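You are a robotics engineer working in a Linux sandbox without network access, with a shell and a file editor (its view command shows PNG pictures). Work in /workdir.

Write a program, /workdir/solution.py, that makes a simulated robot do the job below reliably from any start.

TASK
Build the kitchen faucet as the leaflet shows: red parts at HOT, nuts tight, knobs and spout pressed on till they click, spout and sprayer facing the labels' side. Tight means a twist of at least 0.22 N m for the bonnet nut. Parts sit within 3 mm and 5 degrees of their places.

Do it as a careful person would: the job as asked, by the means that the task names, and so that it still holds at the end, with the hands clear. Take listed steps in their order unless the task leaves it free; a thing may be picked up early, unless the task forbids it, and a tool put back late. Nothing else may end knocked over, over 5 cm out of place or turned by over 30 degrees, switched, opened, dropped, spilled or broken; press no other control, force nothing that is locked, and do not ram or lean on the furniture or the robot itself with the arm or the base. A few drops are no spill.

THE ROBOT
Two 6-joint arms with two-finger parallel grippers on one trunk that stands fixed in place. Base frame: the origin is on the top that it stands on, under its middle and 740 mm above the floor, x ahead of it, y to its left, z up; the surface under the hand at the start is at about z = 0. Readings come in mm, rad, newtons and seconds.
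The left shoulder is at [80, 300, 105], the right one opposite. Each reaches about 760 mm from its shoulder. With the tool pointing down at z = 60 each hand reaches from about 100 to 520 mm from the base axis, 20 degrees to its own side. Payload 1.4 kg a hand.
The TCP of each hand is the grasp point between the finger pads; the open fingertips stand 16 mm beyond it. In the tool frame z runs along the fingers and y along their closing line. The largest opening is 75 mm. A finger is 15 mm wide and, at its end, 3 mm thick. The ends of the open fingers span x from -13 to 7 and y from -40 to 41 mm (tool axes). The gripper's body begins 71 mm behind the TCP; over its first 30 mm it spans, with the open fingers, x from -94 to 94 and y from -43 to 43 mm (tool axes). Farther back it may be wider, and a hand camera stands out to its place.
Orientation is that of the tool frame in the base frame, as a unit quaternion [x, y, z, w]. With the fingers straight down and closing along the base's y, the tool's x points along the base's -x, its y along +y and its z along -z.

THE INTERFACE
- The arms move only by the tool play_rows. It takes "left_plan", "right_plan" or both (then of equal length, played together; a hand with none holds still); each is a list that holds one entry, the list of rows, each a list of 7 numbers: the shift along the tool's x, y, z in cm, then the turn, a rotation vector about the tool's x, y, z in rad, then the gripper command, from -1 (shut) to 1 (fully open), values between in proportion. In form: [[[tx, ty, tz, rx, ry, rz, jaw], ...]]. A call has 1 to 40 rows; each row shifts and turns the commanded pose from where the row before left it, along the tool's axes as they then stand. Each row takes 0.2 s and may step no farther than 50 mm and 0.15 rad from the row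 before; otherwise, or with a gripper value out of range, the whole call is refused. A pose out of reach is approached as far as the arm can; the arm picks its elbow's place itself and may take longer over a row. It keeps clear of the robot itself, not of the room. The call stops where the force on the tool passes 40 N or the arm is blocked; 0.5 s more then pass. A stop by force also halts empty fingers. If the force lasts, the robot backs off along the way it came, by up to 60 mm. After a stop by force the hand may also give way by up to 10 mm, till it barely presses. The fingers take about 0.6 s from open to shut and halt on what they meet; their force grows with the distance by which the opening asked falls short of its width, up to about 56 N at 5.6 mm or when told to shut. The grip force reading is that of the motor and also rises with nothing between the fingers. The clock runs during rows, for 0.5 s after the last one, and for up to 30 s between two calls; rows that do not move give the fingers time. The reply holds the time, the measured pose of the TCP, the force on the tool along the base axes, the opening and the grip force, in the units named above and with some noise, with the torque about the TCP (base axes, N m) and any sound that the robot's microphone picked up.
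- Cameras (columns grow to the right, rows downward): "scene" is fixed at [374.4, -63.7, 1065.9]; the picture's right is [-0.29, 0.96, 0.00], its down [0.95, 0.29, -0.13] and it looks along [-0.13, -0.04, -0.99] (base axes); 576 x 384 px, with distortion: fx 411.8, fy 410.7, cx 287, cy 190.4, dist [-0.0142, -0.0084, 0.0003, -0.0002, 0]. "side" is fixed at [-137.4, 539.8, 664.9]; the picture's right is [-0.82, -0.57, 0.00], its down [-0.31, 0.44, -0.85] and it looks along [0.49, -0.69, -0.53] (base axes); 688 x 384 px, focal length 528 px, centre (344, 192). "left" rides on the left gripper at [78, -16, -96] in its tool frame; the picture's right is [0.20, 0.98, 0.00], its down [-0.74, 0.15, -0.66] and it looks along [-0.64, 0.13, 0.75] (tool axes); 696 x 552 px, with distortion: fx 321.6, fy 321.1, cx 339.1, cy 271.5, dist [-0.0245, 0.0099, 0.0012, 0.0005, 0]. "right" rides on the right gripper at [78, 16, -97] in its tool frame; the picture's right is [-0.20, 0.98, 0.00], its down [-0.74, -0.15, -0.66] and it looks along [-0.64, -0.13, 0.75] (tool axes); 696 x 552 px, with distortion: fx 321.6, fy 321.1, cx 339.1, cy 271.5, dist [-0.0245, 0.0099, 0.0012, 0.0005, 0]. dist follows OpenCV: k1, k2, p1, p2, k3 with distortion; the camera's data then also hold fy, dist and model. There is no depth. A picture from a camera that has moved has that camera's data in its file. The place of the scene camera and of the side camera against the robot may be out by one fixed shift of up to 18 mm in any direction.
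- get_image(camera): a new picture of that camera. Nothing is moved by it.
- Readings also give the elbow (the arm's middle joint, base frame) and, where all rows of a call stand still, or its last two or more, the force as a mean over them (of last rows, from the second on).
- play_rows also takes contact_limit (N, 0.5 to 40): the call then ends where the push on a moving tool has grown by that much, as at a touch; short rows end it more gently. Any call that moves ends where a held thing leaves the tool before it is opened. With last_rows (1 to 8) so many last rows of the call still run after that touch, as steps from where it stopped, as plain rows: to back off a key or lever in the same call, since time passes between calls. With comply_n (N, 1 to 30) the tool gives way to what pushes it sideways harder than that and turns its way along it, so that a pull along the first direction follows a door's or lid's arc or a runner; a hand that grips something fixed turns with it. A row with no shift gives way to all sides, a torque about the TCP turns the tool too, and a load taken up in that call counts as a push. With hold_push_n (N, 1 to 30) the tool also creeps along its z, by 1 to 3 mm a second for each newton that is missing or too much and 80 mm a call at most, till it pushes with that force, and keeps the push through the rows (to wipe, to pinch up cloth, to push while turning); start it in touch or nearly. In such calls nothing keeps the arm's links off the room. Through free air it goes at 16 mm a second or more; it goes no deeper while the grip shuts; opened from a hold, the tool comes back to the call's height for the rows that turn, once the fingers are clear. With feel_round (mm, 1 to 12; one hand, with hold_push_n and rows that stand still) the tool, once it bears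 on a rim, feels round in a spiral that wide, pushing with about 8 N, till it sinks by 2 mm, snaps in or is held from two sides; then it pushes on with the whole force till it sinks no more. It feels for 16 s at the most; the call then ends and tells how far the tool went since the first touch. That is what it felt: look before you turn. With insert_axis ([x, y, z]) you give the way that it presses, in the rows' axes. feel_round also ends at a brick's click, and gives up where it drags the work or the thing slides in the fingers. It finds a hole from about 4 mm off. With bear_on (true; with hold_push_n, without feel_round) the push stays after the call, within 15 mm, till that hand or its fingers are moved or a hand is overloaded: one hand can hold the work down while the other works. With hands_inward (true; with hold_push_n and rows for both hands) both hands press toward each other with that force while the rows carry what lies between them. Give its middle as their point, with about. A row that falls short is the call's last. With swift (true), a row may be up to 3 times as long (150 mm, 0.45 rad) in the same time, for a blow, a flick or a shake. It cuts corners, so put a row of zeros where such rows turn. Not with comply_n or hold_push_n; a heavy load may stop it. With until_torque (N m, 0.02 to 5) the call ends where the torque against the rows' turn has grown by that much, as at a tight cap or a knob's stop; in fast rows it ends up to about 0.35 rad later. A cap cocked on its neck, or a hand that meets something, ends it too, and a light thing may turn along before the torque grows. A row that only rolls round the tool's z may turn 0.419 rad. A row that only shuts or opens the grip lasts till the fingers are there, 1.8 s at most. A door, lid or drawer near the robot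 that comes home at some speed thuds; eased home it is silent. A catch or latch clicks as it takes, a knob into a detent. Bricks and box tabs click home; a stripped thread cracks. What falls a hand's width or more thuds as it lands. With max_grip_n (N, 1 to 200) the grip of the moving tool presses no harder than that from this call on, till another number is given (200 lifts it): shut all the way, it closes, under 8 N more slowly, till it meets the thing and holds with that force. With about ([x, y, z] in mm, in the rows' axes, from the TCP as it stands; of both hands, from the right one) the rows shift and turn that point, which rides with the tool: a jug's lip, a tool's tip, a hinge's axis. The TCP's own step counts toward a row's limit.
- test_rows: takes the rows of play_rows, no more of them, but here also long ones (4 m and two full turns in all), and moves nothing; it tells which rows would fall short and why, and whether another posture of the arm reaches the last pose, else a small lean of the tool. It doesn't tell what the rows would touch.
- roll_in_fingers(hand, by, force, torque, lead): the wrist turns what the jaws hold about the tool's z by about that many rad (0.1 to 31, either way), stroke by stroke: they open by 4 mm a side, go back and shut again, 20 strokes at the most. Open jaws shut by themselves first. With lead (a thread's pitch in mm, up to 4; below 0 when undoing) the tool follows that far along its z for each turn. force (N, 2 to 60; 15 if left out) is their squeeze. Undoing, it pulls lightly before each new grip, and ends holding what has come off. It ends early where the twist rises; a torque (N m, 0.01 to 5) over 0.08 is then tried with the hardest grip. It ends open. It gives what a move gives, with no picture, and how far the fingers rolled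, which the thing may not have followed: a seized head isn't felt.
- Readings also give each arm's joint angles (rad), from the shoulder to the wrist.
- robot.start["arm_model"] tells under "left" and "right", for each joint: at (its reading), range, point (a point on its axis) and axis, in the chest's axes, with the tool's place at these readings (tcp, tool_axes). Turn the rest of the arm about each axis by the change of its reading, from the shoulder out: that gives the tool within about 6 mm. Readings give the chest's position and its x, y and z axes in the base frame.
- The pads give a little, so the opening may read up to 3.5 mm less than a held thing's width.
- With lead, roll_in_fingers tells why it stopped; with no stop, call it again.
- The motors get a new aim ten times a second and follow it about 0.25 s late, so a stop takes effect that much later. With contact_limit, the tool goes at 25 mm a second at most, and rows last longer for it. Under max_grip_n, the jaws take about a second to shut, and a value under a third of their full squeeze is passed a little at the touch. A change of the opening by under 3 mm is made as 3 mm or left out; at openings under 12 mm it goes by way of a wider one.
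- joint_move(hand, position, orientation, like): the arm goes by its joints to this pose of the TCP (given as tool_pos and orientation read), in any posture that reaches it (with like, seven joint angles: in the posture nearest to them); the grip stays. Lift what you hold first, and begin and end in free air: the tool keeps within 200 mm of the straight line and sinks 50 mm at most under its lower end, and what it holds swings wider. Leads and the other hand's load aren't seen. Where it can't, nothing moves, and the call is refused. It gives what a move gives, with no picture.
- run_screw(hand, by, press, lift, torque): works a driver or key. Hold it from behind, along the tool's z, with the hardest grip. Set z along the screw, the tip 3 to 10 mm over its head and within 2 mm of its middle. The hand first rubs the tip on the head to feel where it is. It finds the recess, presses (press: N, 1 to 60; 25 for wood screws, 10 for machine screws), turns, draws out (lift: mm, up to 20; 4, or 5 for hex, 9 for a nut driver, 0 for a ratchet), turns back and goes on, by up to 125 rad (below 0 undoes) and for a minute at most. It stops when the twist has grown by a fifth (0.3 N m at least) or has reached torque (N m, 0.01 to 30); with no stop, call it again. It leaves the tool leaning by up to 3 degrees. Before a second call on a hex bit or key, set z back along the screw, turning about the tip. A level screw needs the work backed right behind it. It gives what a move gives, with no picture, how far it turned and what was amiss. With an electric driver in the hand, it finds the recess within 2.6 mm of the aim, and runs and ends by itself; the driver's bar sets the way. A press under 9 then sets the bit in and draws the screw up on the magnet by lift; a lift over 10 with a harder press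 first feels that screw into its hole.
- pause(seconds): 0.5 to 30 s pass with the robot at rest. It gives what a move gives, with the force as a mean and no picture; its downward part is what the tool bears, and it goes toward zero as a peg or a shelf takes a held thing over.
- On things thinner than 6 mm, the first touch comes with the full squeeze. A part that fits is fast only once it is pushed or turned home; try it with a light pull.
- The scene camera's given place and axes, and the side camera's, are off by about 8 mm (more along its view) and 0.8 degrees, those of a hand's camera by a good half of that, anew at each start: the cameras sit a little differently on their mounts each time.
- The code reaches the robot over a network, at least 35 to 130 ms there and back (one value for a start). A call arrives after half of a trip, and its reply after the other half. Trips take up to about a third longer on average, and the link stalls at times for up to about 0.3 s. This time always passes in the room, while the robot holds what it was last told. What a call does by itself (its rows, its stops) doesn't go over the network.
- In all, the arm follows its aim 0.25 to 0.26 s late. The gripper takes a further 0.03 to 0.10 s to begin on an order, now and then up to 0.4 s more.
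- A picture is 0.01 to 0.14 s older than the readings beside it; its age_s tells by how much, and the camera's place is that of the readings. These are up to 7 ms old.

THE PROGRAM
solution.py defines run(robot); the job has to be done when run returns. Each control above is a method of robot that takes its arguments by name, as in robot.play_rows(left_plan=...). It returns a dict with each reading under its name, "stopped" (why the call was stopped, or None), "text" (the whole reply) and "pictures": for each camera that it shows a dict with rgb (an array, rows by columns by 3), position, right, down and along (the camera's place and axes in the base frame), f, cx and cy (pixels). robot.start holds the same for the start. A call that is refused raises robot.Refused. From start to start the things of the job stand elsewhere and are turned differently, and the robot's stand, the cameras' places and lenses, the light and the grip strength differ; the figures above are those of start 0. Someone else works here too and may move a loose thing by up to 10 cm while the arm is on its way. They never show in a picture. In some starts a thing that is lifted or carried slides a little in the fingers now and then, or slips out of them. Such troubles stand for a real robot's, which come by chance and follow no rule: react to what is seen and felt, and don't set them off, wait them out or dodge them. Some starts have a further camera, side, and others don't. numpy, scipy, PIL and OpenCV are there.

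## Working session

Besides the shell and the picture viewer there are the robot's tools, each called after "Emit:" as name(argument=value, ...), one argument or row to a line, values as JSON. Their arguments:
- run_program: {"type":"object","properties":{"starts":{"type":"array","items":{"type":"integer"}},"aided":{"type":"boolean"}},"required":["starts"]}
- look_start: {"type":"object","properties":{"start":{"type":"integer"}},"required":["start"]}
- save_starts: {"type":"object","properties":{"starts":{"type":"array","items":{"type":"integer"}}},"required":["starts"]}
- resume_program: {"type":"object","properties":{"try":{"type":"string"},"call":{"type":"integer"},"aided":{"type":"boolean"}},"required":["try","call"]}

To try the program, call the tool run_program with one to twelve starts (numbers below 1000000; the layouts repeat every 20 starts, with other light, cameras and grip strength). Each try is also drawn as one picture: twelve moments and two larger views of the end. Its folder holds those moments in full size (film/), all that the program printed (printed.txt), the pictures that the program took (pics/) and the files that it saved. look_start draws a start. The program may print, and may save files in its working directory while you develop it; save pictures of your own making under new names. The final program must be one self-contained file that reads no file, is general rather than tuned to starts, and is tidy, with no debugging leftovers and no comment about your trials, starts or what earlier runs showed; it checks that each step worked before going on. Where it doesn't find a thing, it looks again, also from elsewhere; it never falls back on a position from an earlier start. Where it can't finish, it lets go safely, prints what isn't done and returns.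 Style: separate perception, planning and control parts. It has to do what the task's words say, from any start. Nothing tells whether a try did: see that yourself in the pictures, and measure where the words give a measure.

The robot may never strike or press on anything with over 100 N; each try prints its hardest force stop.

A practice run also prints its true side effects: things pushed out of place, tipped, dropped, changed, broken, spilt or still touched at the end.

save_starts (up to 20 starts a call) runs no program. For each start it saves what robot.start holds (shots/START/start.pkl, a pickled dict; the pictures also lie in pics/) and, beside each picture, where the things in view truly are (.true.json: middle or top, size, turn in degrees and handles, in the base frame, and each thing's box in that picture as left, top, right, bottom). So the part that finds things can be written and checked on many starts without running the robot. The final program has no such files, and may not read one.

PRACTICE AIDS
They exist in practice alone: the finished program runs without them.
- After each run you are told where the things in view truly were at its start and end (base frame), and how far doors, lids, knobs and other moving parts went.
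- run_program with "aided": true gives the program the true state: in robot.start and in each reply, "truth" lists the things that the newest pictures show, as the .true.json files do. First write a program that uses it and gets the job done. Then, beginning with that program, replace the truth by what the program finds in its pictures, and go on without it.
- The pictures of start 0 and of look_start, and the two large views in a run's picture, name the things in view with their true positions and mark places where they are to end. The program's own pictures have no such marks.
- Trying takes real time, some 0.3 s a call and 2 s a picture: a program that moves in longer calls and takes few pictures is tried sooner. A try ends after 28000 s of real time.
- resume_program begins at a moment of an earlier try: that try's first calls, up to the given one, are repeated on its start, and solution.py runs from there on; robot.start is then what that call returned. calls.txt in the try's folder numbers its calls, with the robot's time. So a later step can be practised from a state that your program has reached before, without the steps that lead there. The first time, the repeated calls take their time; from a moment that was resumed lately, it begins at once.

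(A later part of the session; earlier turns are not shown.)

View /workdir/tmp/a.png

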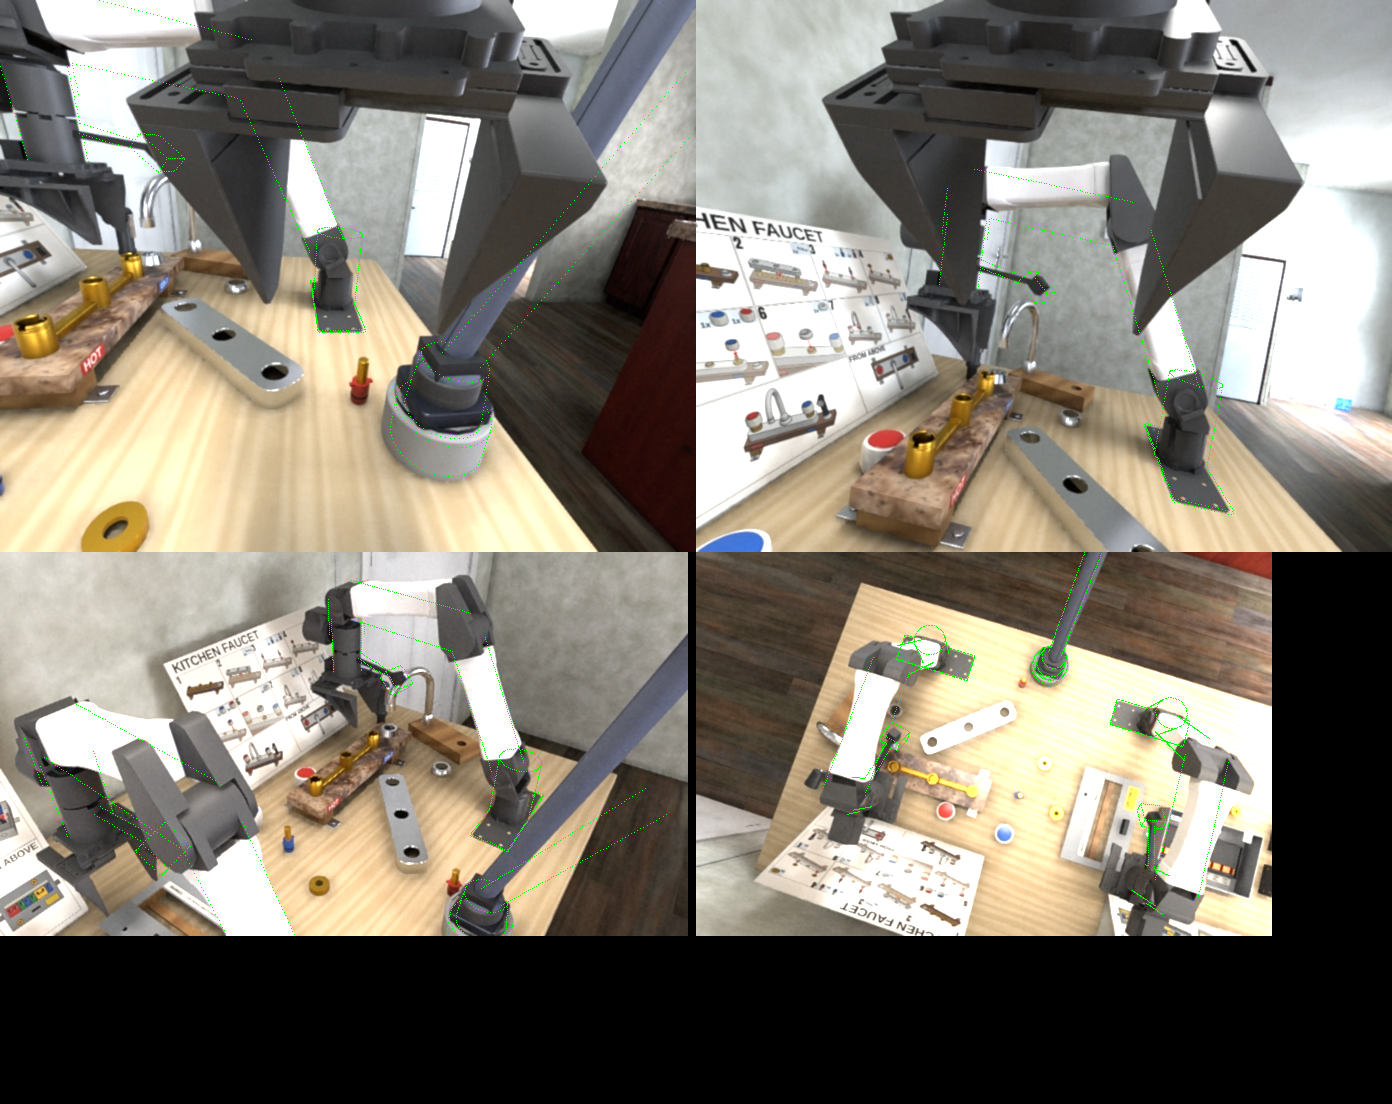

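```bash
cd /workdir; wc -l src/*.py dev/*.py; cat build.py
```

```text
    11 src/00_head.py
    92 src/10_geometry.py
   187 src/15_solids.py
    55 src/20_kit.py
   118 src/22_arm_model.py
   113 src/30_view.py
   128 src/32_belief.py
   199 src/34_world.py
    87 src/60_arm.py
     7 dev/crop.py
    44 dev/ex.py
    39 dev/hx.py
    58 dev/kin.py
    26 dev/kit.py
   990 dev/lib.py
    86 dev/sfm.py
    37 dev/shapefit.py
    74 dev/shapefit2.py
    15 dev/tags.py
    20 dev/viz.py
    51 dev/x1.py
  2437 total
import glob,sys
src=''.join(open(f).read() for f in sorted(glob.glob('/workdir/src/*.py'))).rstrip()+'\n'
open('/workdir/dev/lib.py','w').write(src)
if len(sys.argv)>1 and sys.argv[1]=='final': open('/workdir/solution.py','w').write(src)
```

```bash
cd /workdir; cat src/00_head.py src/10_geometry.py src/15_solids.py src/20_kit.py
```

```text
"""Builds the kitchen faucet with a two-armed robot.

Sections: geometry, the models of the kit and the robot, perception, planning, control, the job.
Lengths are in mm and angles in rad; a pose is a 4 x 4 matrix.
"""
import cv2
import numpy as np
from scipy import ndimage
from scipy.linalg import block_diag
from scipy.spatial.transform import Rotation


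# ======================================================================================
# Geometry
# ======================================================================================

DEG = np.pi / 180
UP = np.array([0.0, 0.0, 1.0])


def pose(position=(0, 0, 0), rotation=None):
    out = np.eye(4)
    out[:3, 3] = position
    if rotation is not None:
        out[:3, :3] = rotation
    return out


def turn(vector):
    return cv2.Rodrigues(np.asarray(vector, float))[0]


def turn_vector(rotation):
    return Rotation.from_matrix(rotation).as_rotvec()


def shift(x=0.0, y=0.0, z=0.0):
    return pose((x, y, z))


def spin(x=0.0, y=0.0, z=0.0):
    return pose(rotation=turn((x, y, z)))


def nudge(vector):
    """The pose of a shift (three numbers) and a turn (three more)."""
    return pose(vector[:3], turn(vector[3:6]))


def nudged(frame, vector):
    """The frame shifted and turned about its own origin, along its parent's axes."""
    return pose(frame[:3, 3] + vector[:3], turn(vector[3:6]) @ frame[:3, :3])


def difference(a, b):
    """The vector v for which nudged(b, v) is a."""
    return np.r_[a[:3, 3] - b[:3, 3], turn_vector(a[:3, :3] @ b[:3, :3].T)]


def inverse(frame):
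    return pose(-frame[:3, :3].T @ frame[:3, 3], frame[:3, :3].T)


def carry(frame, points):
    return points @ frame[:3, :3].T + frame[:3, 3]


def unit(vectors):
    return vectors / np.maximum(np.linalg.norm(vectors, axis=-1, keepdims=True), 1e-9)


def wrap(angle, period=2 * np.pi):
    return (angle + period / 2) % period - period / 2


def heading(frame):
    return np.arctan2(frame[1, 0], frame[0, 0])


def tilt(frame):
    return np.arccos(np.clip(frame[2, 2], -1, 1))


def along(a, b, spacing):
    """Evenly spaced points between a and b, with their direction."""
    a, b = np.asarray(a, float), np.asarray(b, float)
    count = max(1, round(np.linalg.norm(b - a) / spacing))
    share = (np.arange(count)[:, None] + 0.5) / count
    return a + share * (b - a), np.tile(unit(b - a), (count, 1))


def lattice(axes):
    return np.stack(np.meshgrid(*axes, indexing="ij"), -1).reshape(-1, len(axes))


def sample(image, pixels):
    """Bilinear lookup at an array of (column, row) places."""
    flat = np.asarray(pixels, np.float32).reshape(-1, 2)
    count = len(flat)
    grid = np.resize(flat, (max(1, -(-count // 512)), 512, 2))
    values = cv2.remap(image, grid, None, cv2.INTER_LINEAR, borderMode=cv2.BORDER_REPLICATE)
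    return values.reshape((-1,) + image.shape[2:])[:count].reshape(pixels.shape[:-1] + image.shape[2:])


# ======================================================================================
# Solids: each gives its distance from points, points on its skin, and the edges seen from an eye
# ======================================================================================

def ring_of(radius, height, spacing, centre=(0.0, 0.0)):
    angles = np.linspace(0, 2 * np.pi, max(6, round(2 * np.pi * radius / spacing)), endpoint=False)
    outward = np.c_[np.cos(angles), np.sin(angles), 0 * angles]
    return radius * outward + [centre[0], centre[1], height], outward


def stacked(pairs):
    pairs = list(pairs) + [(np.zeros((0, 3)),) * 2]
    return np.vstack([p for p, _ in pairs]), np.vstack([d for _, d in pairs])


class Lathe:
    """A solid of revolution about z. The (radius, height) corners run outward along its bottom, then up."""
    CELL, RIM = 0.25, 8.0

    def __init__(self, corners, colour, frame=np.eye(4)):
        self.corners, self.colour, self.frame = np.array(corners, float), colour, frame
        self.sides = np.roll(self.corners, -1, 0) - self.corners
        self.facing = unit(self.sides[:, ::-1] * [1, -1])
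        self.on_axis = (self.corners[:, 0] == 0) & (self.sides[:, 0] == 0)
        self.low = np.array([0.0, self.corners[:, 1].min() - self.RIM])
        self.high = self.corners.max(0) + self.RIM
        self.field = None

    def signed_field(self):
        grid = np.stack(np.meshgrid(*[np.arange(a, b + self.CELL, self.CELL)
                                      for a, b in zip(self.low, self.high)]), -1)
        nearest, within = np.full(grid.shape[:2], np.inf), np.zeros(grid.shape[:2], bool)
        for corner, side in zip(self.corners[~self.on_axis], self.sides[~self.on_axis]):
            offset = grid - corner
            share = np.clip(offset @ side / (side @ side), 0, 1)
            nearest = np.minimum(nearest, np.linalg.norm(offset - share[..., None] * side, axis=2))
            if side[1]:
                level = offset[..., 1] / side[1]
                within ^= ((offset[..., 1] < 0) != (offset[..., 1] < side[1])) & (offset[..., 0] < level * side[0])
        return np.where(within, -nearest, nearest).astype(np.float32)

    def distance(self, points):
        if self.field is None:
            self.field = self.signed_field()
        place = np.stack([np.hypot(points[..., 0], points[..., 1]), points[..., 2]], -1)
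        held = np.clip(place, self.low, self.high)
        return sample(self.field, (held - self.low) / self.CELL) + np.linalg.norm(place - held, axis=-1)

    def skin(self, spacing):
        places = [along(c, c + s, spacing)[0] for c, s in zip(self.corners[~self.on_axis], self.sides[~self.on_axis])]
        return np.vstack([ring_of(r, z, spacing)[0] for r, z in np.vstack(places)])

    def edges(self, eye, spacing):
        found, reach, bearing = [], np.hypot(eye[0], eye[1]) + 1e-6, np.arctan2(eye[1], eye[0])
        for k, (radius, height) in enumerate(self.corners):
            before, after = self.facing[k - 1], self.facing[k]
            if radius > 0:
                points, outward = ring_of(radius, height, spacing)
                sight = np.c_[np.sum((eye - points) * outward, 1), eye[2] - points[:, 2]]
                a, b = sight @ before > 0, sight @ after > 0
                convex = before[0] * after[1] - before[1] * after[0] > 0
                keep = (a != b) & convex | (a & b) & (before @ after < 0.6)
                found.append((points[keep], np.cross(UP, outward[keep])))
            if after[0] > 0.2:
                cosine = (radius - after[1] * (eye[2] - height) / after[0]) / reach
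                for sign in (-1, 1) if abs(cosine) < 1 else ():
                    angle = bearing + sign * np.arccos(cosine)
                    ends = [(r * np.cos(angle), r * np.sin(angle), z)
                            for r, z in (self.corners[k], self.corners[k] + self.sides[k])]
                    found.append(along(*ends, spacing))
        return stacked(found)


class Slab:
    """A box between two heights, with rounded upright corners and round holes (x, y, radius)."""
    SIGNS = np.array([[1, 1], [-1, 1], [-1, -1], [1, -1]])

    def __init__(self, x, y, z, colour, rounding=0.0, holes=(), frame=np.eye(4)):
        self.middle, self.half = np.mean([x, y, z], 1), np.ptp([x, y, z], axis=1) / 2
        self.z, self.colour, self.rounding, self.holes, self.frame = z, colour, rounding, holes, frame

    def distance(self, points):
        over = np.abs(points - self.middle) - self.half
        flat = over[..., :2] + self.rounding
        side = np.linalg.norm(np.maximum(flat, 0), axis=-1) + np.minimum(flat.max(-1), 0) - self.rounding
        for x, y, radius in self.holes:
            side = np.maximum(side, radius - np.hypot(points[..., 0] - x, points[..., 1] - y))
        both = np.stack([side, over[..., 2]], -1)
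        return np.linalg.norm(np.maximum(both, 0), axis=-1) + np.minimum(both.max(-1), 0)

    def cores(self, height):
        return np.c_[self.middle[:2] + self.SIGNS * (self.half[:2] - self.rounding), [height] * 4]

    def border(self, height, spacing):
        cores, found = self.cores(height), []
        for k, outward in enumerate(np.array([[0, 1, 0], [-1, 0, 0], [0, -1, 0], [1, 0, 0.0]])):
            found.append(along(*(cores[[k, (k + 1) % 4]] + self.rounding * outward), spacing))
            if self.rounding:
                points, outward = ring_of(self.rounding, height, spacing, cores[k])
                keep = np.all(outward[:, :2] * self.SIGNS[k] > 0, 1)
                found.append((points[keep], np.cross(UP, outward[keep])))
        return stacked(found)

    def skin(self, spacing):
        axes = [np.linspace(m - h, m + h, max(2, round(2 * h / spacing) + 1)) for m, h in zip(self.middle, self.half)]
        grid = np.stack(np.meshgrid(*axes), -1).reshape(-1, 3)
        return grid[np.abs(self.distance(grid)) < 0.01]

    def edges(self, eye, spacing):
        found = [self.border(height, spacing) for height in self.z]
        if not self.rounding:
            found += [along(low, high, spacing) for low, high in zip(*map(self.cores, self.z))]
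        for x, y, radius in self.holes:
            points, outward = ring_of(radius, self.z[int(eye[2] > self.middle[2])], spacing, (x, y))
            found.append((points, np.cross(UP, outward)))
        return stacked(found)


class Tube:
    """A round tube along a line of points."""

    def __init__(self, line, radius, colour, frame=np.eye(4)):
        self.line, self.radius, self.colour, self.frame = np.array(line, float), radius, colour, frame

    def distance(self, points):
        nearest = np.full(points.shape[:-1], np.inf)
        for a, b in zip(self.line, self.line[1:]):
            share = np.clip((points - a) @ (b - a) / np.sum((b - a) ** 2), 0, 1)
            nearest = np.minimum(nearest, np.linalg.norm(points - a - share[..., None] * (b - a), axis=-1))
        return nearest - self.radius

    def core(self, spacing):
        return stacked(along(a, b, spacing) for a, b in zip(self.line, self.line[1:]))

    def skin(self, spacing):
        middles, directions = self.core(spacing)
        across = unit(np.cross(directions, [0.3, 1.0, 0.1]))
        return np.vstack([middles + self.radius * (c * across + s * np.cross(directions, across))
                          for c, s, _ in ring_of(self.radius, 0, spacing)[1]])

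    def edges(self, eye, spacing):
        middles, directions = self.core(spacing)
        sight = eye - middles
        sight -= np.sum(sight * directions, 1, keepdims=True) * directions
        cosine = np.minimum(self.radius / np.linalg.norm(sight, axis=1, keepdims=True), 1)
        across = unit(np.cross(directions, sight)) * np.sqrt(1 - cosine ** 2)
        return stacked((middles + self.radius * (cosine * unit(sight) + sign * across), directions) for sign in (-1, 1))


class Shape:
    """A rigid thing made of solids; those without a colour only stand in the way and show no edges."""
    STEPS = np.r_[0.0, 0.6, 1.2, 2.0, np.geomspace(3, 200, 36)]

    def __init__(self, *solids):
        self.solids = solids
        self.inward = [inverse(s.frame) for s in solids]
        points = self.skin(6.0)
        self.middle = (points.min(0) + points.max(0)) / 2
        self.radius = np.linalg.norm(points - self.middle, axis=1).max() + 3
        self.box = points.min(0) - 3, points.max(0) + 3

    def skin(self, spacing, colour=None):
        return np.vstack([carry(s.frame, s.skin(spacing)) for s in self.solids if colour in (None, s.colour)])

    def distance(self, points, limit=20.0):
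        """The signed distance of each point, or the limit where it is farther."""
        out = np.full(points.shape[:-1], float(limit))
        near = np.all((points > self.box[0] - limit) & (points < self.box[1] + limit), axis=-1)
        if near.any():
            out[near] = np.min([s.distance(carry(inward, points[near]))
                                for s, inward in zip(self.solids, self.inward)] + [out[near]], 0)
        return out

    def hides(self, points, eye, margin=-0.2):
        """Whether the shape stands between each point and the eye."""
        sight = eye - points
        steps = np.minimum(self.STEPS[:, None], np.linalg.norm(sight, axis=1))
        return (self.distance(points + steps[..., None] * unit(sight), max(margin, 0) + 1) < margin).any(0)

    def edges(self, eye, spacing):
        found = [(s.frame, s.edges(carry(inward, eye), spacing))
                 for s, inward in zip(self.solids, self.inward) if s.colour]
        points, directions = stacked((carry(f, p), d @ f[:3, :3].T) for f, (p, d) in found)
        keep = ~self.hides(points, eye)
        return points[keep], directions[keep]



# ======================================================================================
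# The kit. The body's frame lies on the table under the middle socket; +y is HOT, the labels face -x.
# ======================================================================================

STONE_TOP, PLATE_TOP, SOCKET_TOP, GUIDE_TOP = 43.7, 68.2, 78.0, 58.0
VALVE_Y = {"red": 101.6, "blue": -101.6}
GUIDE_Y = -172.1


def socket(y):
    return Lathe([(0, STONE_TOP), (13.3, STONE_TOP), (13.3, 77.2), (12.5, SOCKET_TOP), (11, SOCKET_TOP), (10.2, 77.2),
                  (10.2, 52), (0, 52)], "brass", shift(y=y))


def cartridge(colour):
    return Shape(Lathe([(0, 0), (9.8, 0), (9.8, 25.5), (0, 25.5)], colour),
                 Slab((-1.9, 1.9), (-12.7, 12.7), (21, 25.3), colour),
                 Lathe([(0, 25.4), (5.9, 25.4), (5.9, 51.8), (4.8, 53.3), (0, 53.3)], "brass"))


def knob(colour):
    return Shape(Lathe([(6, 0), (19.9, 0), (23.6, 5.9), (23.8, 27.2), (22.5, 32.9), (18.9, 33.2), (0, 33.2), (0, 24),
                        (6, 24)], "white"),
                 Lathe([(0, 33), (18.9, 33), (18.8, 33.9), (0, 35.5)], colour))


def gooseneck():
    angles = np.linspace(0, np.pi, 19)
    arc = np.c_[60 * (np.cos(angles) - 1), 0 * angles, 118 + 60 * np.sin(angles)]
    return Tube(np.vstack([[0, 0, 51], arc, [-120, 0, 114]]), 9.4, "chrome")


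BODY = Shape(Slab((-42, 42), (-205, 140), (24.4, STONE_TOP), "stone"),
             socket(0), *map(socket, VALVE_Y.values()),
             Lathe([(11, STONE_TOP), (20.9, STONE_TOP), (17, GUIDE_TOP), (13.4, GUIDE_TOP), (11, 54)], "chrome",
                   shift(y=GUIDE_Y)),
             *[Slab((-42.1, -41), (y - 20, y + 20), (26.7, 40.9), colour) for colour, y in VALVE_Y.items()],
             Slab((-6.5, 6.5), (-90, 90), (STONE_TOP, 56), None),
             *[Slab((-40, 40), (y - 15, y + 15), (0, 24.4), None) for y in (-135, 115)],
             *[Slab((-62, 62), (y - 12, y + 12), (0, 5), None) for y in (-135, 115)])
PLATE = Shape(Slab((-26.8, 26.8), (-129, 129), (0, 24.4), "chrome", 14, [(0, y, 14.3) for y in (-101.6, 0, 101.6)]))
NUT = Shape(Lathe([(13.5, 0), (17.2, 0), (17.2, 11), (16.9, 11.5), (6.6, 11.5), (6.6, 9), (13.5, 9)], "brass"))
RING = Shape(Lathe([(14.1, 0), (21.6, 0), (22, 8.3), (17.9, 14.6), (14.1, 14.6)], "chrome"))
SPOUT = Shape(Lathe([(0, 0), (9.8, 0), (9.8, 24.5), (0, 24.5)], "brass"),
              Lathe([(0, 24.5), (13.2, 24.5), (13.2, 43.7), (9.7, 50.5), (0, 50.5)], "chrome"), gooseneck(),
              Lathe([(0, 103), (11, 103), (11, 118), (0, 118)], "chrome", shift(x=-120)))
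SPRAYER = Shape(Lathe([(0, 0), (10.1, 0), (10.1, 28.4), (15, 28.4), (15, 33.9), (13.2, 39.8), (14.5, 101), (0, 101)],
                      "black"),
                Lathe([(0, -27.4), (16.7, -27.4), (12.5, 12.5), (0, 12.5)], "black",
                      shift(z=104.2) @ spin(y=79 * DEG)),
                Slab((15, 18.2), (-4.9, 4.9), (61.3, 104.7), "chrome"))
HOLDER_HOLE = 55.0
HOLDER = Shape(Slab((-35, 35), (-85, 85), (0, 29.5), "wood", 0, [(0, y, 11.2) for y in (-HOLDER_HOLE, HOLDER_HOLE)]))
```

```bash
cd /workdir; cat src/22_arm_model.py src/30_view.py src/32_belief.py
```

```text
# ======================================================================================
# The robot's arms and grippers
# ======================================================================================

HANDS = ("left", "right")
SIDE = {"left": 1.0, "right": -1.0}
FULL_GAP = 75.0
UPPER_ARM, FOREARM, FOREARM_BEND = 264.0, np.hypot(245.0, 60.0), np.arctan2(60.0, 245.0)
WRIST_LINK, WRIST_IN_TOOL = 74.0, np.array([-44.0, 0.0, -166.3])
GRIPPER_MIDDLE = np.array([-44.0, 0.0, -110.0])
JOINT_LOW = np.array([-2.58, -1.536, 0.035, -1.536, 0.035, -2.059])
JOINT_HIGH = np.array([2.58, 2.059, 3.054, 1.536, 3.107, 2.059])
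POINTING_DOWN = np.diag([-1.0, 1.0, -1.0])


def aim(yaw, pitch=0.0):
    """The tool's rotation with the fingers down, leaning by pitch toward the heading yaw, closing level."""
    return turn((0, 0, yaw)) @ turn((0, -pitch, 0)) @ POINTING_DOWN


def about_axis(axis, angles):
    out = np.zeros(np.shape(angles) + (3, 3))
    i, j = (axis + 1) % 3, (axis + 2) % 3
    out[..., axis, axis] = 1
    out[..., i, i] = out[..., j, j] = np.cos(angles)
    out[..., j, i], out[..., i, j] = np.sin(angles), -np.sin(angles)
    return out


def links(hand, joints):
    """Shoulder, elbow and the two wrist points, and the tool's pose, for one or many sets of joint angles."""
    swing, shoulder, elbow, pitch, yaw, roll = np.moveaxis(joints, -1, 0)
    lean = np.pi - shoulder - elbow - pitch
    outward = np.stack([np.cos(swing), np.sin(swing), 0 * swing], -1)
    points = [np.array([60.0, 300.0 * SIDE[hand], 105.0]) + 20 * outward]
    for length, angle in ((UPPER_ARM, shoulder), (FOREARM, shoulder + elbow - FOREARM_BEND), (WRIST_LINK, np.pi - lean)):
        points.append(points[-1] + length * (np.sin(angle)[..., None] * outward + np.cos(angle)[..., None] * UP))
    tool = np.zeros(np.shape(swing) + (4, 4))
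    tool[..., :3, :3] = (about_axis(2, swing) @ about_axis(1, -lean) @ about_axis(0, np.pi / 2 - yaw)
                         @ POINTING_DOWN @ about_axis(2, roll))
    tool[..., :3, 3], tool[..., 3, 3] = points[-1] - tool[..., :3, :3] @ WRIST_IN_TOOL, 1
    return np.stack(points, -2), tool


def tool_pose(hand, joints):
    return links(hand, joints)[1]


def joints_for(hand, tool):
    """The joint angles, elbow up, for one or many poses of the tool; not a number where out of reach."""
    wrist = tool[..., :3, 3] + tool[..., :3, :3] @ WRIST_IN_TOOL - [60.0, 300.0 * SIDE[hand], 105.0]
    swing = np.arctan2(wrist[..., 1], wrist[..., 0])
    local = about_axis(2, -swing) @ tool[..., :3, :3]
    x, z = local[..., 0], local[..., 2]
    lean = np.arctan2(z[..., 0], -z[..., 2])
    out = np.hypot(wrist[..., 0], wrist[..., 1]) - 20 - WRIST_LINK * np.sin(lean)
    up = wrist[..., 2] + WRIST_LINK * np.cos(lean)
    span = np.hypot(out, up)
    cosine = (UPPER_ARM ** 2 + span ** 2 - FOREARM ** 2) / (2 * UPPER_ARM * span)
    shoulder = np.arctan2(out, up) - np.arccos(np.where(np.abs(cosine) <= 1, cosine, np.nan))
    forearm = np.arctan2(out - UPPER_ARM * np.sin(shoulder), up - UPPER_ARM * np.cos(shoulder)) % (2 * np.pi) + FOREARM_BEND
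    rest = -np.stack([np.cos(lean), 0 * lean, np.sin(lean)], -1)
    roll = np.arctan2(np.sum(np.cross(rest, x) * z, -1), np.sum(rest * x, -1))
    return np.stack([swing, shoulder, forearm - shoulder, np.pi - forearm - lean,
                     np.arccos(np.clip(z[..., 1], -1, 1)), roll], -1)


def joint_room(joints):
    """How far the nearest joint is from its end."""
    return np.nan_to_num(np.minimum(joints - JOINT_LOW, JOINT_HIGH - joints).min(-1), nan=-1.0)


def levers(hand, joints):
    """How strongly the gripper's weight turns each joint, 1 being a lever of 300 mm."""
    tools = tool_pose(hand, joints + np.vstack([np.zeros(6), 1e-3 * np.eye(6)]))
    heights = tools[:, 2, :3] @ GRIPPER_MIDDLE + tools[:, 2, 3]
    return (heights[0] - heights[1:]) / 0.3


def mirrored(hand, points):
    """Points of the right gripper, placed on the given one; the left is its mirror image."""
    return np.asarray(points, float) * [1, -SIDE[hand], 1]


def camera_mount(hand):
    """Where the hand's camera is meant to sit on the tool."""
    axes = mirrored(hand, [(-0.203, 0.979, 0), (-0.739, -0.1535, -0.656), (-0.642, -0.133, 0.755)])
    u, _, v = np.linalg.svd(axes.T * [-SIDE[hand], 1, 1])
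    return pose(mirrored(hand, (78, 17, -96)), u @ v)


CAMERA_MOUNT = {hand: camera_mount(hand) for hand in HANDS}


def finger_edges(hand, gap):
    """The fingers' straight edges that the hand's own camera sees against the background."""
    lines = [[(6, gap / 2 + 24.9, -61.8), (-45, gap / 2 + 24.9, -61.8)]]
    for side in (-1, 1):
        pad = [(6, 0, 15.7), (-7.8, 0, 15.1), (-39, 0, -29.1)]
        back = [(6, 2.3, 15.7), (6, 7.3, -12.1), (6, 22, -46.7)]
        for corners in (pad, back):
            corners = (np.array(corners) + [0, gap / 2, 0]) * [1, side, 1]
            lines += zip(corners, corners[1:])
    ends = mirrored(hand, lines)
    return stacked(along(0.85 * a + 0.15 * b, 0.15 * a + 0.85 * b, 2.0) for a, b in ends)


def gripper_pieces(hand, gap):
    """The corners of the convex pieces of a gripper, in the tool's frame."""
    levels = [(15.7, -7.8, 2.3), (-12.1, -27, 7.3), (-34, -43, 17), (-47, -60, 22), (-61, -96, 25), (-68, -96, 25)]
    pieces = [[(x, side * (gap / 2 + y), z) for z, back, thickness in pair for x in (6, back) for y in (0, thickness)]
              for side in (-1, 1) for pair in zip(levels, levels[1:])]
    for xs, ys, zs in (((6, -30), (-gap / 2, 30 - gap / 2), (-61, -70)), ((-2, -92), (-46, 46), (-66, -88)),
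                       ((-10, -100), (-32, 32), (-88, -118))):
        pieces.append([(x, y, z) for x in xs for y in ys for z in zs])
    return [mirrored(hand, piece) for piece in pieces]


# ======================================================================================
# Perception: pictures and the fitting of outlines
# ======================================================================================

CONTRAST = np.array([[0.33, 0.34, 0.33], [1.1, -1.1, 0.0], [0.45, 0.45, -0.9]], np.float32)


def stated_pose(picture):
    u, _, v = np.linalg.svd(np.array([picture["right"], picture["down"], picture["along"]], float).T)
    return pose(picture["position"], u @ v)


def ramp(values, start, end):
    return np.clip((values - start) / (end - start), 0, 1)


def tints(rgb):
    """For each pixel the logarithms of red over green, of green over blue, and of green."""
    red, green, blue = np.moveaxis(np.log(rgb + 8), -1, 0)
    return np.stack([red - green, green - blue, green], -1)


def colour_maps(tint):
    """How much each pixel looks like each of the kit's colours, from its tint relative to the table's."""
    u, v, light = np.moveaxis(tint, -1, 0)
    red, blue = ramp(u - np.maximum(v, 0), 0.2, 0.45), ramp(-u - v, 0.55, 0.85)
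    grey = ramp(-u - v, 0.12, 0.26) * (1 - blue)
    return {"red": red, "blue": blue, "grey": grey, "brass": ramp(v - np.maximum(u - 0.2, 0), 0.2, 0.42),
            "black": grey * ramp(light, -0.4, -0.8), "white": grey * ramp(light, -0.7, -0.2),
            "wood": ramp(np.hypot(u - 0.14, v - 0.14), 0.14, 0.07), "stone": ramp(u - v, 0.03, 0.09) * (1 - red) * (1 - blue),
            "table": ramp(np.hypot(u, v), 0.09, 0.04) * ramp(light, -1.3, -0.9)}


class View:
    """One picture, with the pose of its camera."""

    def __init__(self, name, picture, camera):
        self.name, self.camera = name, camera
        self.rgb = cv2.GaussianBlur(picture["rgb"].astype(np.float32), (0, 0), 0.6)
        self.size = np.array(self.rgb.shape[1::-1])
        self.clear = np.pad(np.ones(self.size[::-1] - 8, np.uint8), 4)
        self.colours, self.blurred = {}, {}
        self.focal = np.array([picture["f"], picture.get("fy", picture["f"])], float)
        self.centre = np.array([picture["cx"], picture["cy"]], float)
        self.distortion = np.array(picture.get("dist", np.zeros(5)), float)

    def pixels(self, local):
        """Where points given in the camera's frame show in the picture."""
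        xy = np.clip(local[..., :2] / np.maximum(local[..., 2:], 5.0), -2, 2)
        x, y = xy[..., 0], xy[..., 1]
        k1, k2, p1, p2, _ = self.distortion
        r2 = x * x + y * y
        gain = 1 + r2 * (k1 + k2 * r2)
        bent = np.stack([x * gain + 2 * p1 * x * y + p2 * (r2 + 2 * x * x),
                         y * gain + 2 * p2 * x * y + p1 * (r2 + 2 * y * y)], -1)
        return bent * self.focal + self.centre

    def project(self, points):
        return self.pixels(carry(inverse(self.camera), points))

    def rays(self, pixels):
        matrix = np.array([[self.focal[0], 0, self.centre[0]], [0, self.focal[1], self.centre[1]], [0, 0, 1]])
        xy = cv2.undistortPoints(np.asarray(pixels, float).reshape(-1, 1, 2), matrix, self.distortion)[:, 0]
        return np.c_[xy, np.ones(len(xy))] @ self.camera[:3, :3].T

    def on_level(self, pixels, height):
        """Where the pixels' rays meet a level plane."""
        rays, eye = self.rays(pixels), self.camera[:3, 3]
        return eye + rays * ((height - eye[2]) / np.minimum(rays[:, 2], -1e-3))[:, None]

    def cover(self, local, margin):
        """Marks as hidden what lies behind the convex body with these corners, given in the camera's frame."""
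        if np.all(local[:, 2] > 5):
            hull = cv2.convexHull(np.round(self.pixels(local)).astype(np.int32))
            cv2.fillConvexPoly(self.clear, hull, 0)
            cv2.polylines(self.clear, [hull], True, 0, 2 * margin)

    def shows(self, pixels):
        return sample(self.clear, pixels) > 0

    def likeness(self, colour, pixels, blur):
        key = colour, max(1, round(blur / 2))
        if key not in self.blurred:
            self.blurred[key] = cv2.GaussianBlur(self.colours[colour], (0, 0), key[1])
        return np.where(self.shows(pixels), sample(self.blurred[key], pixels), 0.3)

    def normals(self, local, directions):
        step = unit(self.pixels(local + 0.2 * directions) - self.pixels(local))
        return np.stack([-step[..., 1], step[..., 0]], -1)

    def edges(self, pixels, normals, window):
        """For each pixel the likeliest edge along its normal: the offset to it and its contrast."""
        steps = np.arange(-window - 1.5, window + 1.51, 0.5)
        sideways = normals[:, None, None, ::-1] * [1, -1] * np.array([-1.0, 0.0, 1.0])[:, None]
        places = pixels[:, None, None] + steps[:, None, None] * normals[:, None, None] + sideways
        profile = sample(self.rgb, places).mean(2) @ CONTRAST.T
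        slope = np.linalg.norm(profile[:, 2:] - profile[:, :-2], axis=2)
        level = profile[:, :, 0].mean(1, keepdims=True) + 15
        left, middle, right = slope[:, :-2], slope[:, 1:-1], slope[:, 2:]
        peak = (middle > left) & (middle >= right)
        merit = peak * np.sqrt(middle) * np.exp(-0.5 * (steps[2:-2] / window) ** 2 * 2)
        at = np.arange(len(pixels)), merit.argmax(1)
        bend = np.minimum(left[at] - 2 * middle[at] + right[at], -1e-6)
        offset = steps[2:-2][at[1]] + 0.25 * np.clip((left[at] - right[at]) / bend, -1, 1)
        return offset, peak[at] * middle[at] / level[:, 0]

    def contrast(self, pixels, normals, reach):
        """How strongly the picture changes across each pixel's normal, from 0 to 1."""
        a = sample(self.rgb, pixels + reach * normals) @ CONTRAST.T
        b = sample(self.rgb, pixels - reach * normals) @ CONTRAST.T
        change = np.linalg.norm(a - b, axis=-1) / (0.5 * (a[..., 0] + b[..., 0]) + 15)
        return np.where(self.shows(pixels), change / (change + 0.15), 0.25)


class Outline:
    """The edges that a thing shows in a view, and how they move with a filter's unknowns."""

    def __init__(self, view, points, directions, to_camera, unknowns, columns):
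        self.view, self.points, self.directions, self.to_camera = view, points, directions, to_camera
        self.gains, frame = np.zeros((6, len(unknowns))), to_camera(unknowns)
        for column in columns:
            step = 1e-4 * (np.arange(len(unknowns)) == column)
            self.gains[:, column] = difference(to_camera(unknowns + step), frame) / 1e-4

    def place(self, unknowns, points=None):
        """The points' pixels, and how these move with a nudge of the thing in the camera's frame."""
        frame = self.to_camera(unknowns)
        local = carry(frame, self.points if points is None else points)
        depth = np.maximum(local[:, 2], 5.0)[:, None, None]
        slopes = np.concatenate([np.broadcast_to(np.eye(2), (len(local), 2, 2)), -local[:, :2, None] / depth], 2)
        slopes = slopes * self.view.focal[:, None] / depth
        return self.view.pixels(local), np.concatenate([slopes, np.cross((local - frame[:3, 3])[:, None], slopes)], 2)

    def normals(self, unknowns):
        frame = self.to_camera(unknowns)
        return self.view.normals(carry(frame, self.points), self.directions @ frame[:3, :3].T)

    def match(self, unknowns, window):
        """For each point: how far its edge lies off, how a nudge changes that, and how far to trust it."""
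        (pixels, slopes), normals = self.place(unknowns), self.normals(unknowns)
        offsets, contrast = self.view.edges(pixels, normals, window)
        trust = contrast ** 2 / (contrast ** 2 + 0.04 ** 2) * self.view.shows(pixels)
        return offsets, np.einsum("ni,nij->nj", normals, slopes), trust

    def likeness(self, unknowns, spots):
        """How well the picture's colours agree with the thing's coloured spots."""
        shares = [self.view.likeness(colour, self.place(unknowns, points)[0], 1).mean() for colour, points in spots.items()]
        return np.mean(shares) if shares else 0.0

    def support(self, unknowns):
        """The share of the points that have an edge right where they show."""
        offsets, _, trust = self.match(unknowns, 2)
        return np.sum(trust * (np.abs(offsets) < 0.9)) / max(self.view.shows(self.place(unknowns)[0]).sum(), 8)


class Belief:
    """A Kalman filter over named groups of unknowns."""
    PIXEL_NOISE = 1.5

    def __init__(self):
        self.slots, self.mean, self.covariance = {}, np.zeros(0), np.zeros((0, 0))

    def restart(self, key, spread, mean=0.0):
        if key not in self.slots:
            self.slots[key] = slice(len(self.mean), len(self.mean) + len(spread))
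            self.mean, self.covariance = np.pad(self.mean, (0, len(spread))), np.pad(self.covariance, (0, len(spread)))
        self.loosen(key, spread, keep=0.0)
        self.mean[self.slots[key]] = mean

    def loosen(self, key, spread, keep=1.0):
        """Keeps a share of a group's values and adds doubt to them."""
        slot, keep = self.slots[key], np.broadcast_to(keep, np.shape(spread))
        self.mean[slot] *= keep
        self.covariance[slot] *= keep[:, None]
        self.covariance[:, slot] *= keep
        self.covariance[slot, slot] += np.diag(np.square(spread))

    def columns(self, keys):
        return [k for key in keys for k in range(len(self.mean))[self.slots[key]]]

    def fit(self, outlines, windows, start=None):
        """The mean and covariance that the outlines' edges lead to; nothing is changed yet."""
        gains = np.vstack([outline.gains for outline in outlines])
        cross = self.covariance @ gains.T
        spread, unknowns = gains @ cross, self.mean if start is None else start
        for window in windows:
            matches = [outline.match(unknowns, window) for outline in outlines]
            offsets, trust = (np.concatenate([match[k] for match in matches]) for k in (0, 2))
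            slopes = block_diag(*[match[1] for match in matches])
            wanted = offsets + slopes @ gains @ (unknowns - self.mean)
            for scale in np.maximum(window * np.array([0.6, 0.4, 0.3, 0.2, 0.2]), 0.5):
                misses = wanted - slopes @ (gains @ (unknowns - self.mean))
                weighted = slopes.T * trust / (1 + (misses / scale) ** 2) ** 2 / self.PIXEL_NOISE ** 2
                told = weighted @ slopes
                share = np.linalg.inv(np.eye(len(told)) + told @ spread)
                unknowns = self.mean + cross @ share @ weighted @ wanted
        covariance = self.covariance - cross @ share @ told @ cross.T
        return unknowns, (covariance + covariance.T) / 2

    def guesses(self, outline, spots, count):
        """Searches the range of doubt, coarse to fine, for where the outline and its coloured spots fit best."""
        cross = self.covariance @ outline.gains.T
        sizes, axes = np.linalg.eigh(outline.gains @ cross)
        sizes = np.maximum(sizes, 1e-12)
        few = np.linspace(0, len(outline.points) - 1, min(len(outline.points), 120)).astype(int)
        pixels, slopes = (a[few] for a in outline.place(self.mean))
        normals, root = outline.normals(self.mean)[few], axes * np.sqrt(sizes)
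        _, reach, modes = np.linalg.svd(slopes.reshape(-1, 6) @ root / np.sqrt(len(few)), full_matrices=False)
        nudges = root @ modes.T
        spots = {colour: outline.place(self.mean, points) for colour, points in spots.items()}

        def merits(cells, step):
            total = outline.view.contrast(pixels + np.einsum("nij,cj->cni", slopes @ nudges, cells), normals, step).mean(1)
            for colour, (places, moves) in spots.items():
                places = places + np.einsum("nij,cj->cni", moves @ nudges, cells)
                total += outline.view.likeness(colour, places, step).mean(1) / len(spots)
            return total - 0.004 * np.sum(cells ** 2, 1)

        step = 1.5
        while np.prod(2 * np.floor(3.2 * reach / step) + 1) > 6000:
            step *= 1.25
        cells = lattice([np.arange(-n, n + 1) for n in np.floor(3.2 * reach / step)]) * step / reach
        cells = cells[np.linalg.norm(cells, axis=1) < 4]
        while True:
            cells = spread_out(cells, merits(cells, step), step / reach, 3 * count)
            if step < 2:
                break
            step /= 2
            around = lattice([(-1, 0, 1) if 2.5 * r > step else (0,) for r in reach]) * step / reach
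            cells = (cells[:, None] + around[np.count_nonzero(around, axis=1) <= 3]).reshape(-1, 6)
        return [self.mean + cross @ (axes / sizes) @ axes.T @ nudges @ cell for cell in cells[:count]]


def spread_out(cells, merits, apart, count):
    """The best cells, none of them a close neighbour of a better one."""
    chosen, merits = [], merits.copy()
    while len(chosen) < count and np.isfinite(merits.max()):
        chosen.append(cells[merits.argmax()])
        merits[np.all(np.abs(cells - chosen[-1]) < 1.01 * apart, 1)] = -np.inf
    return np.array(chosen)
```

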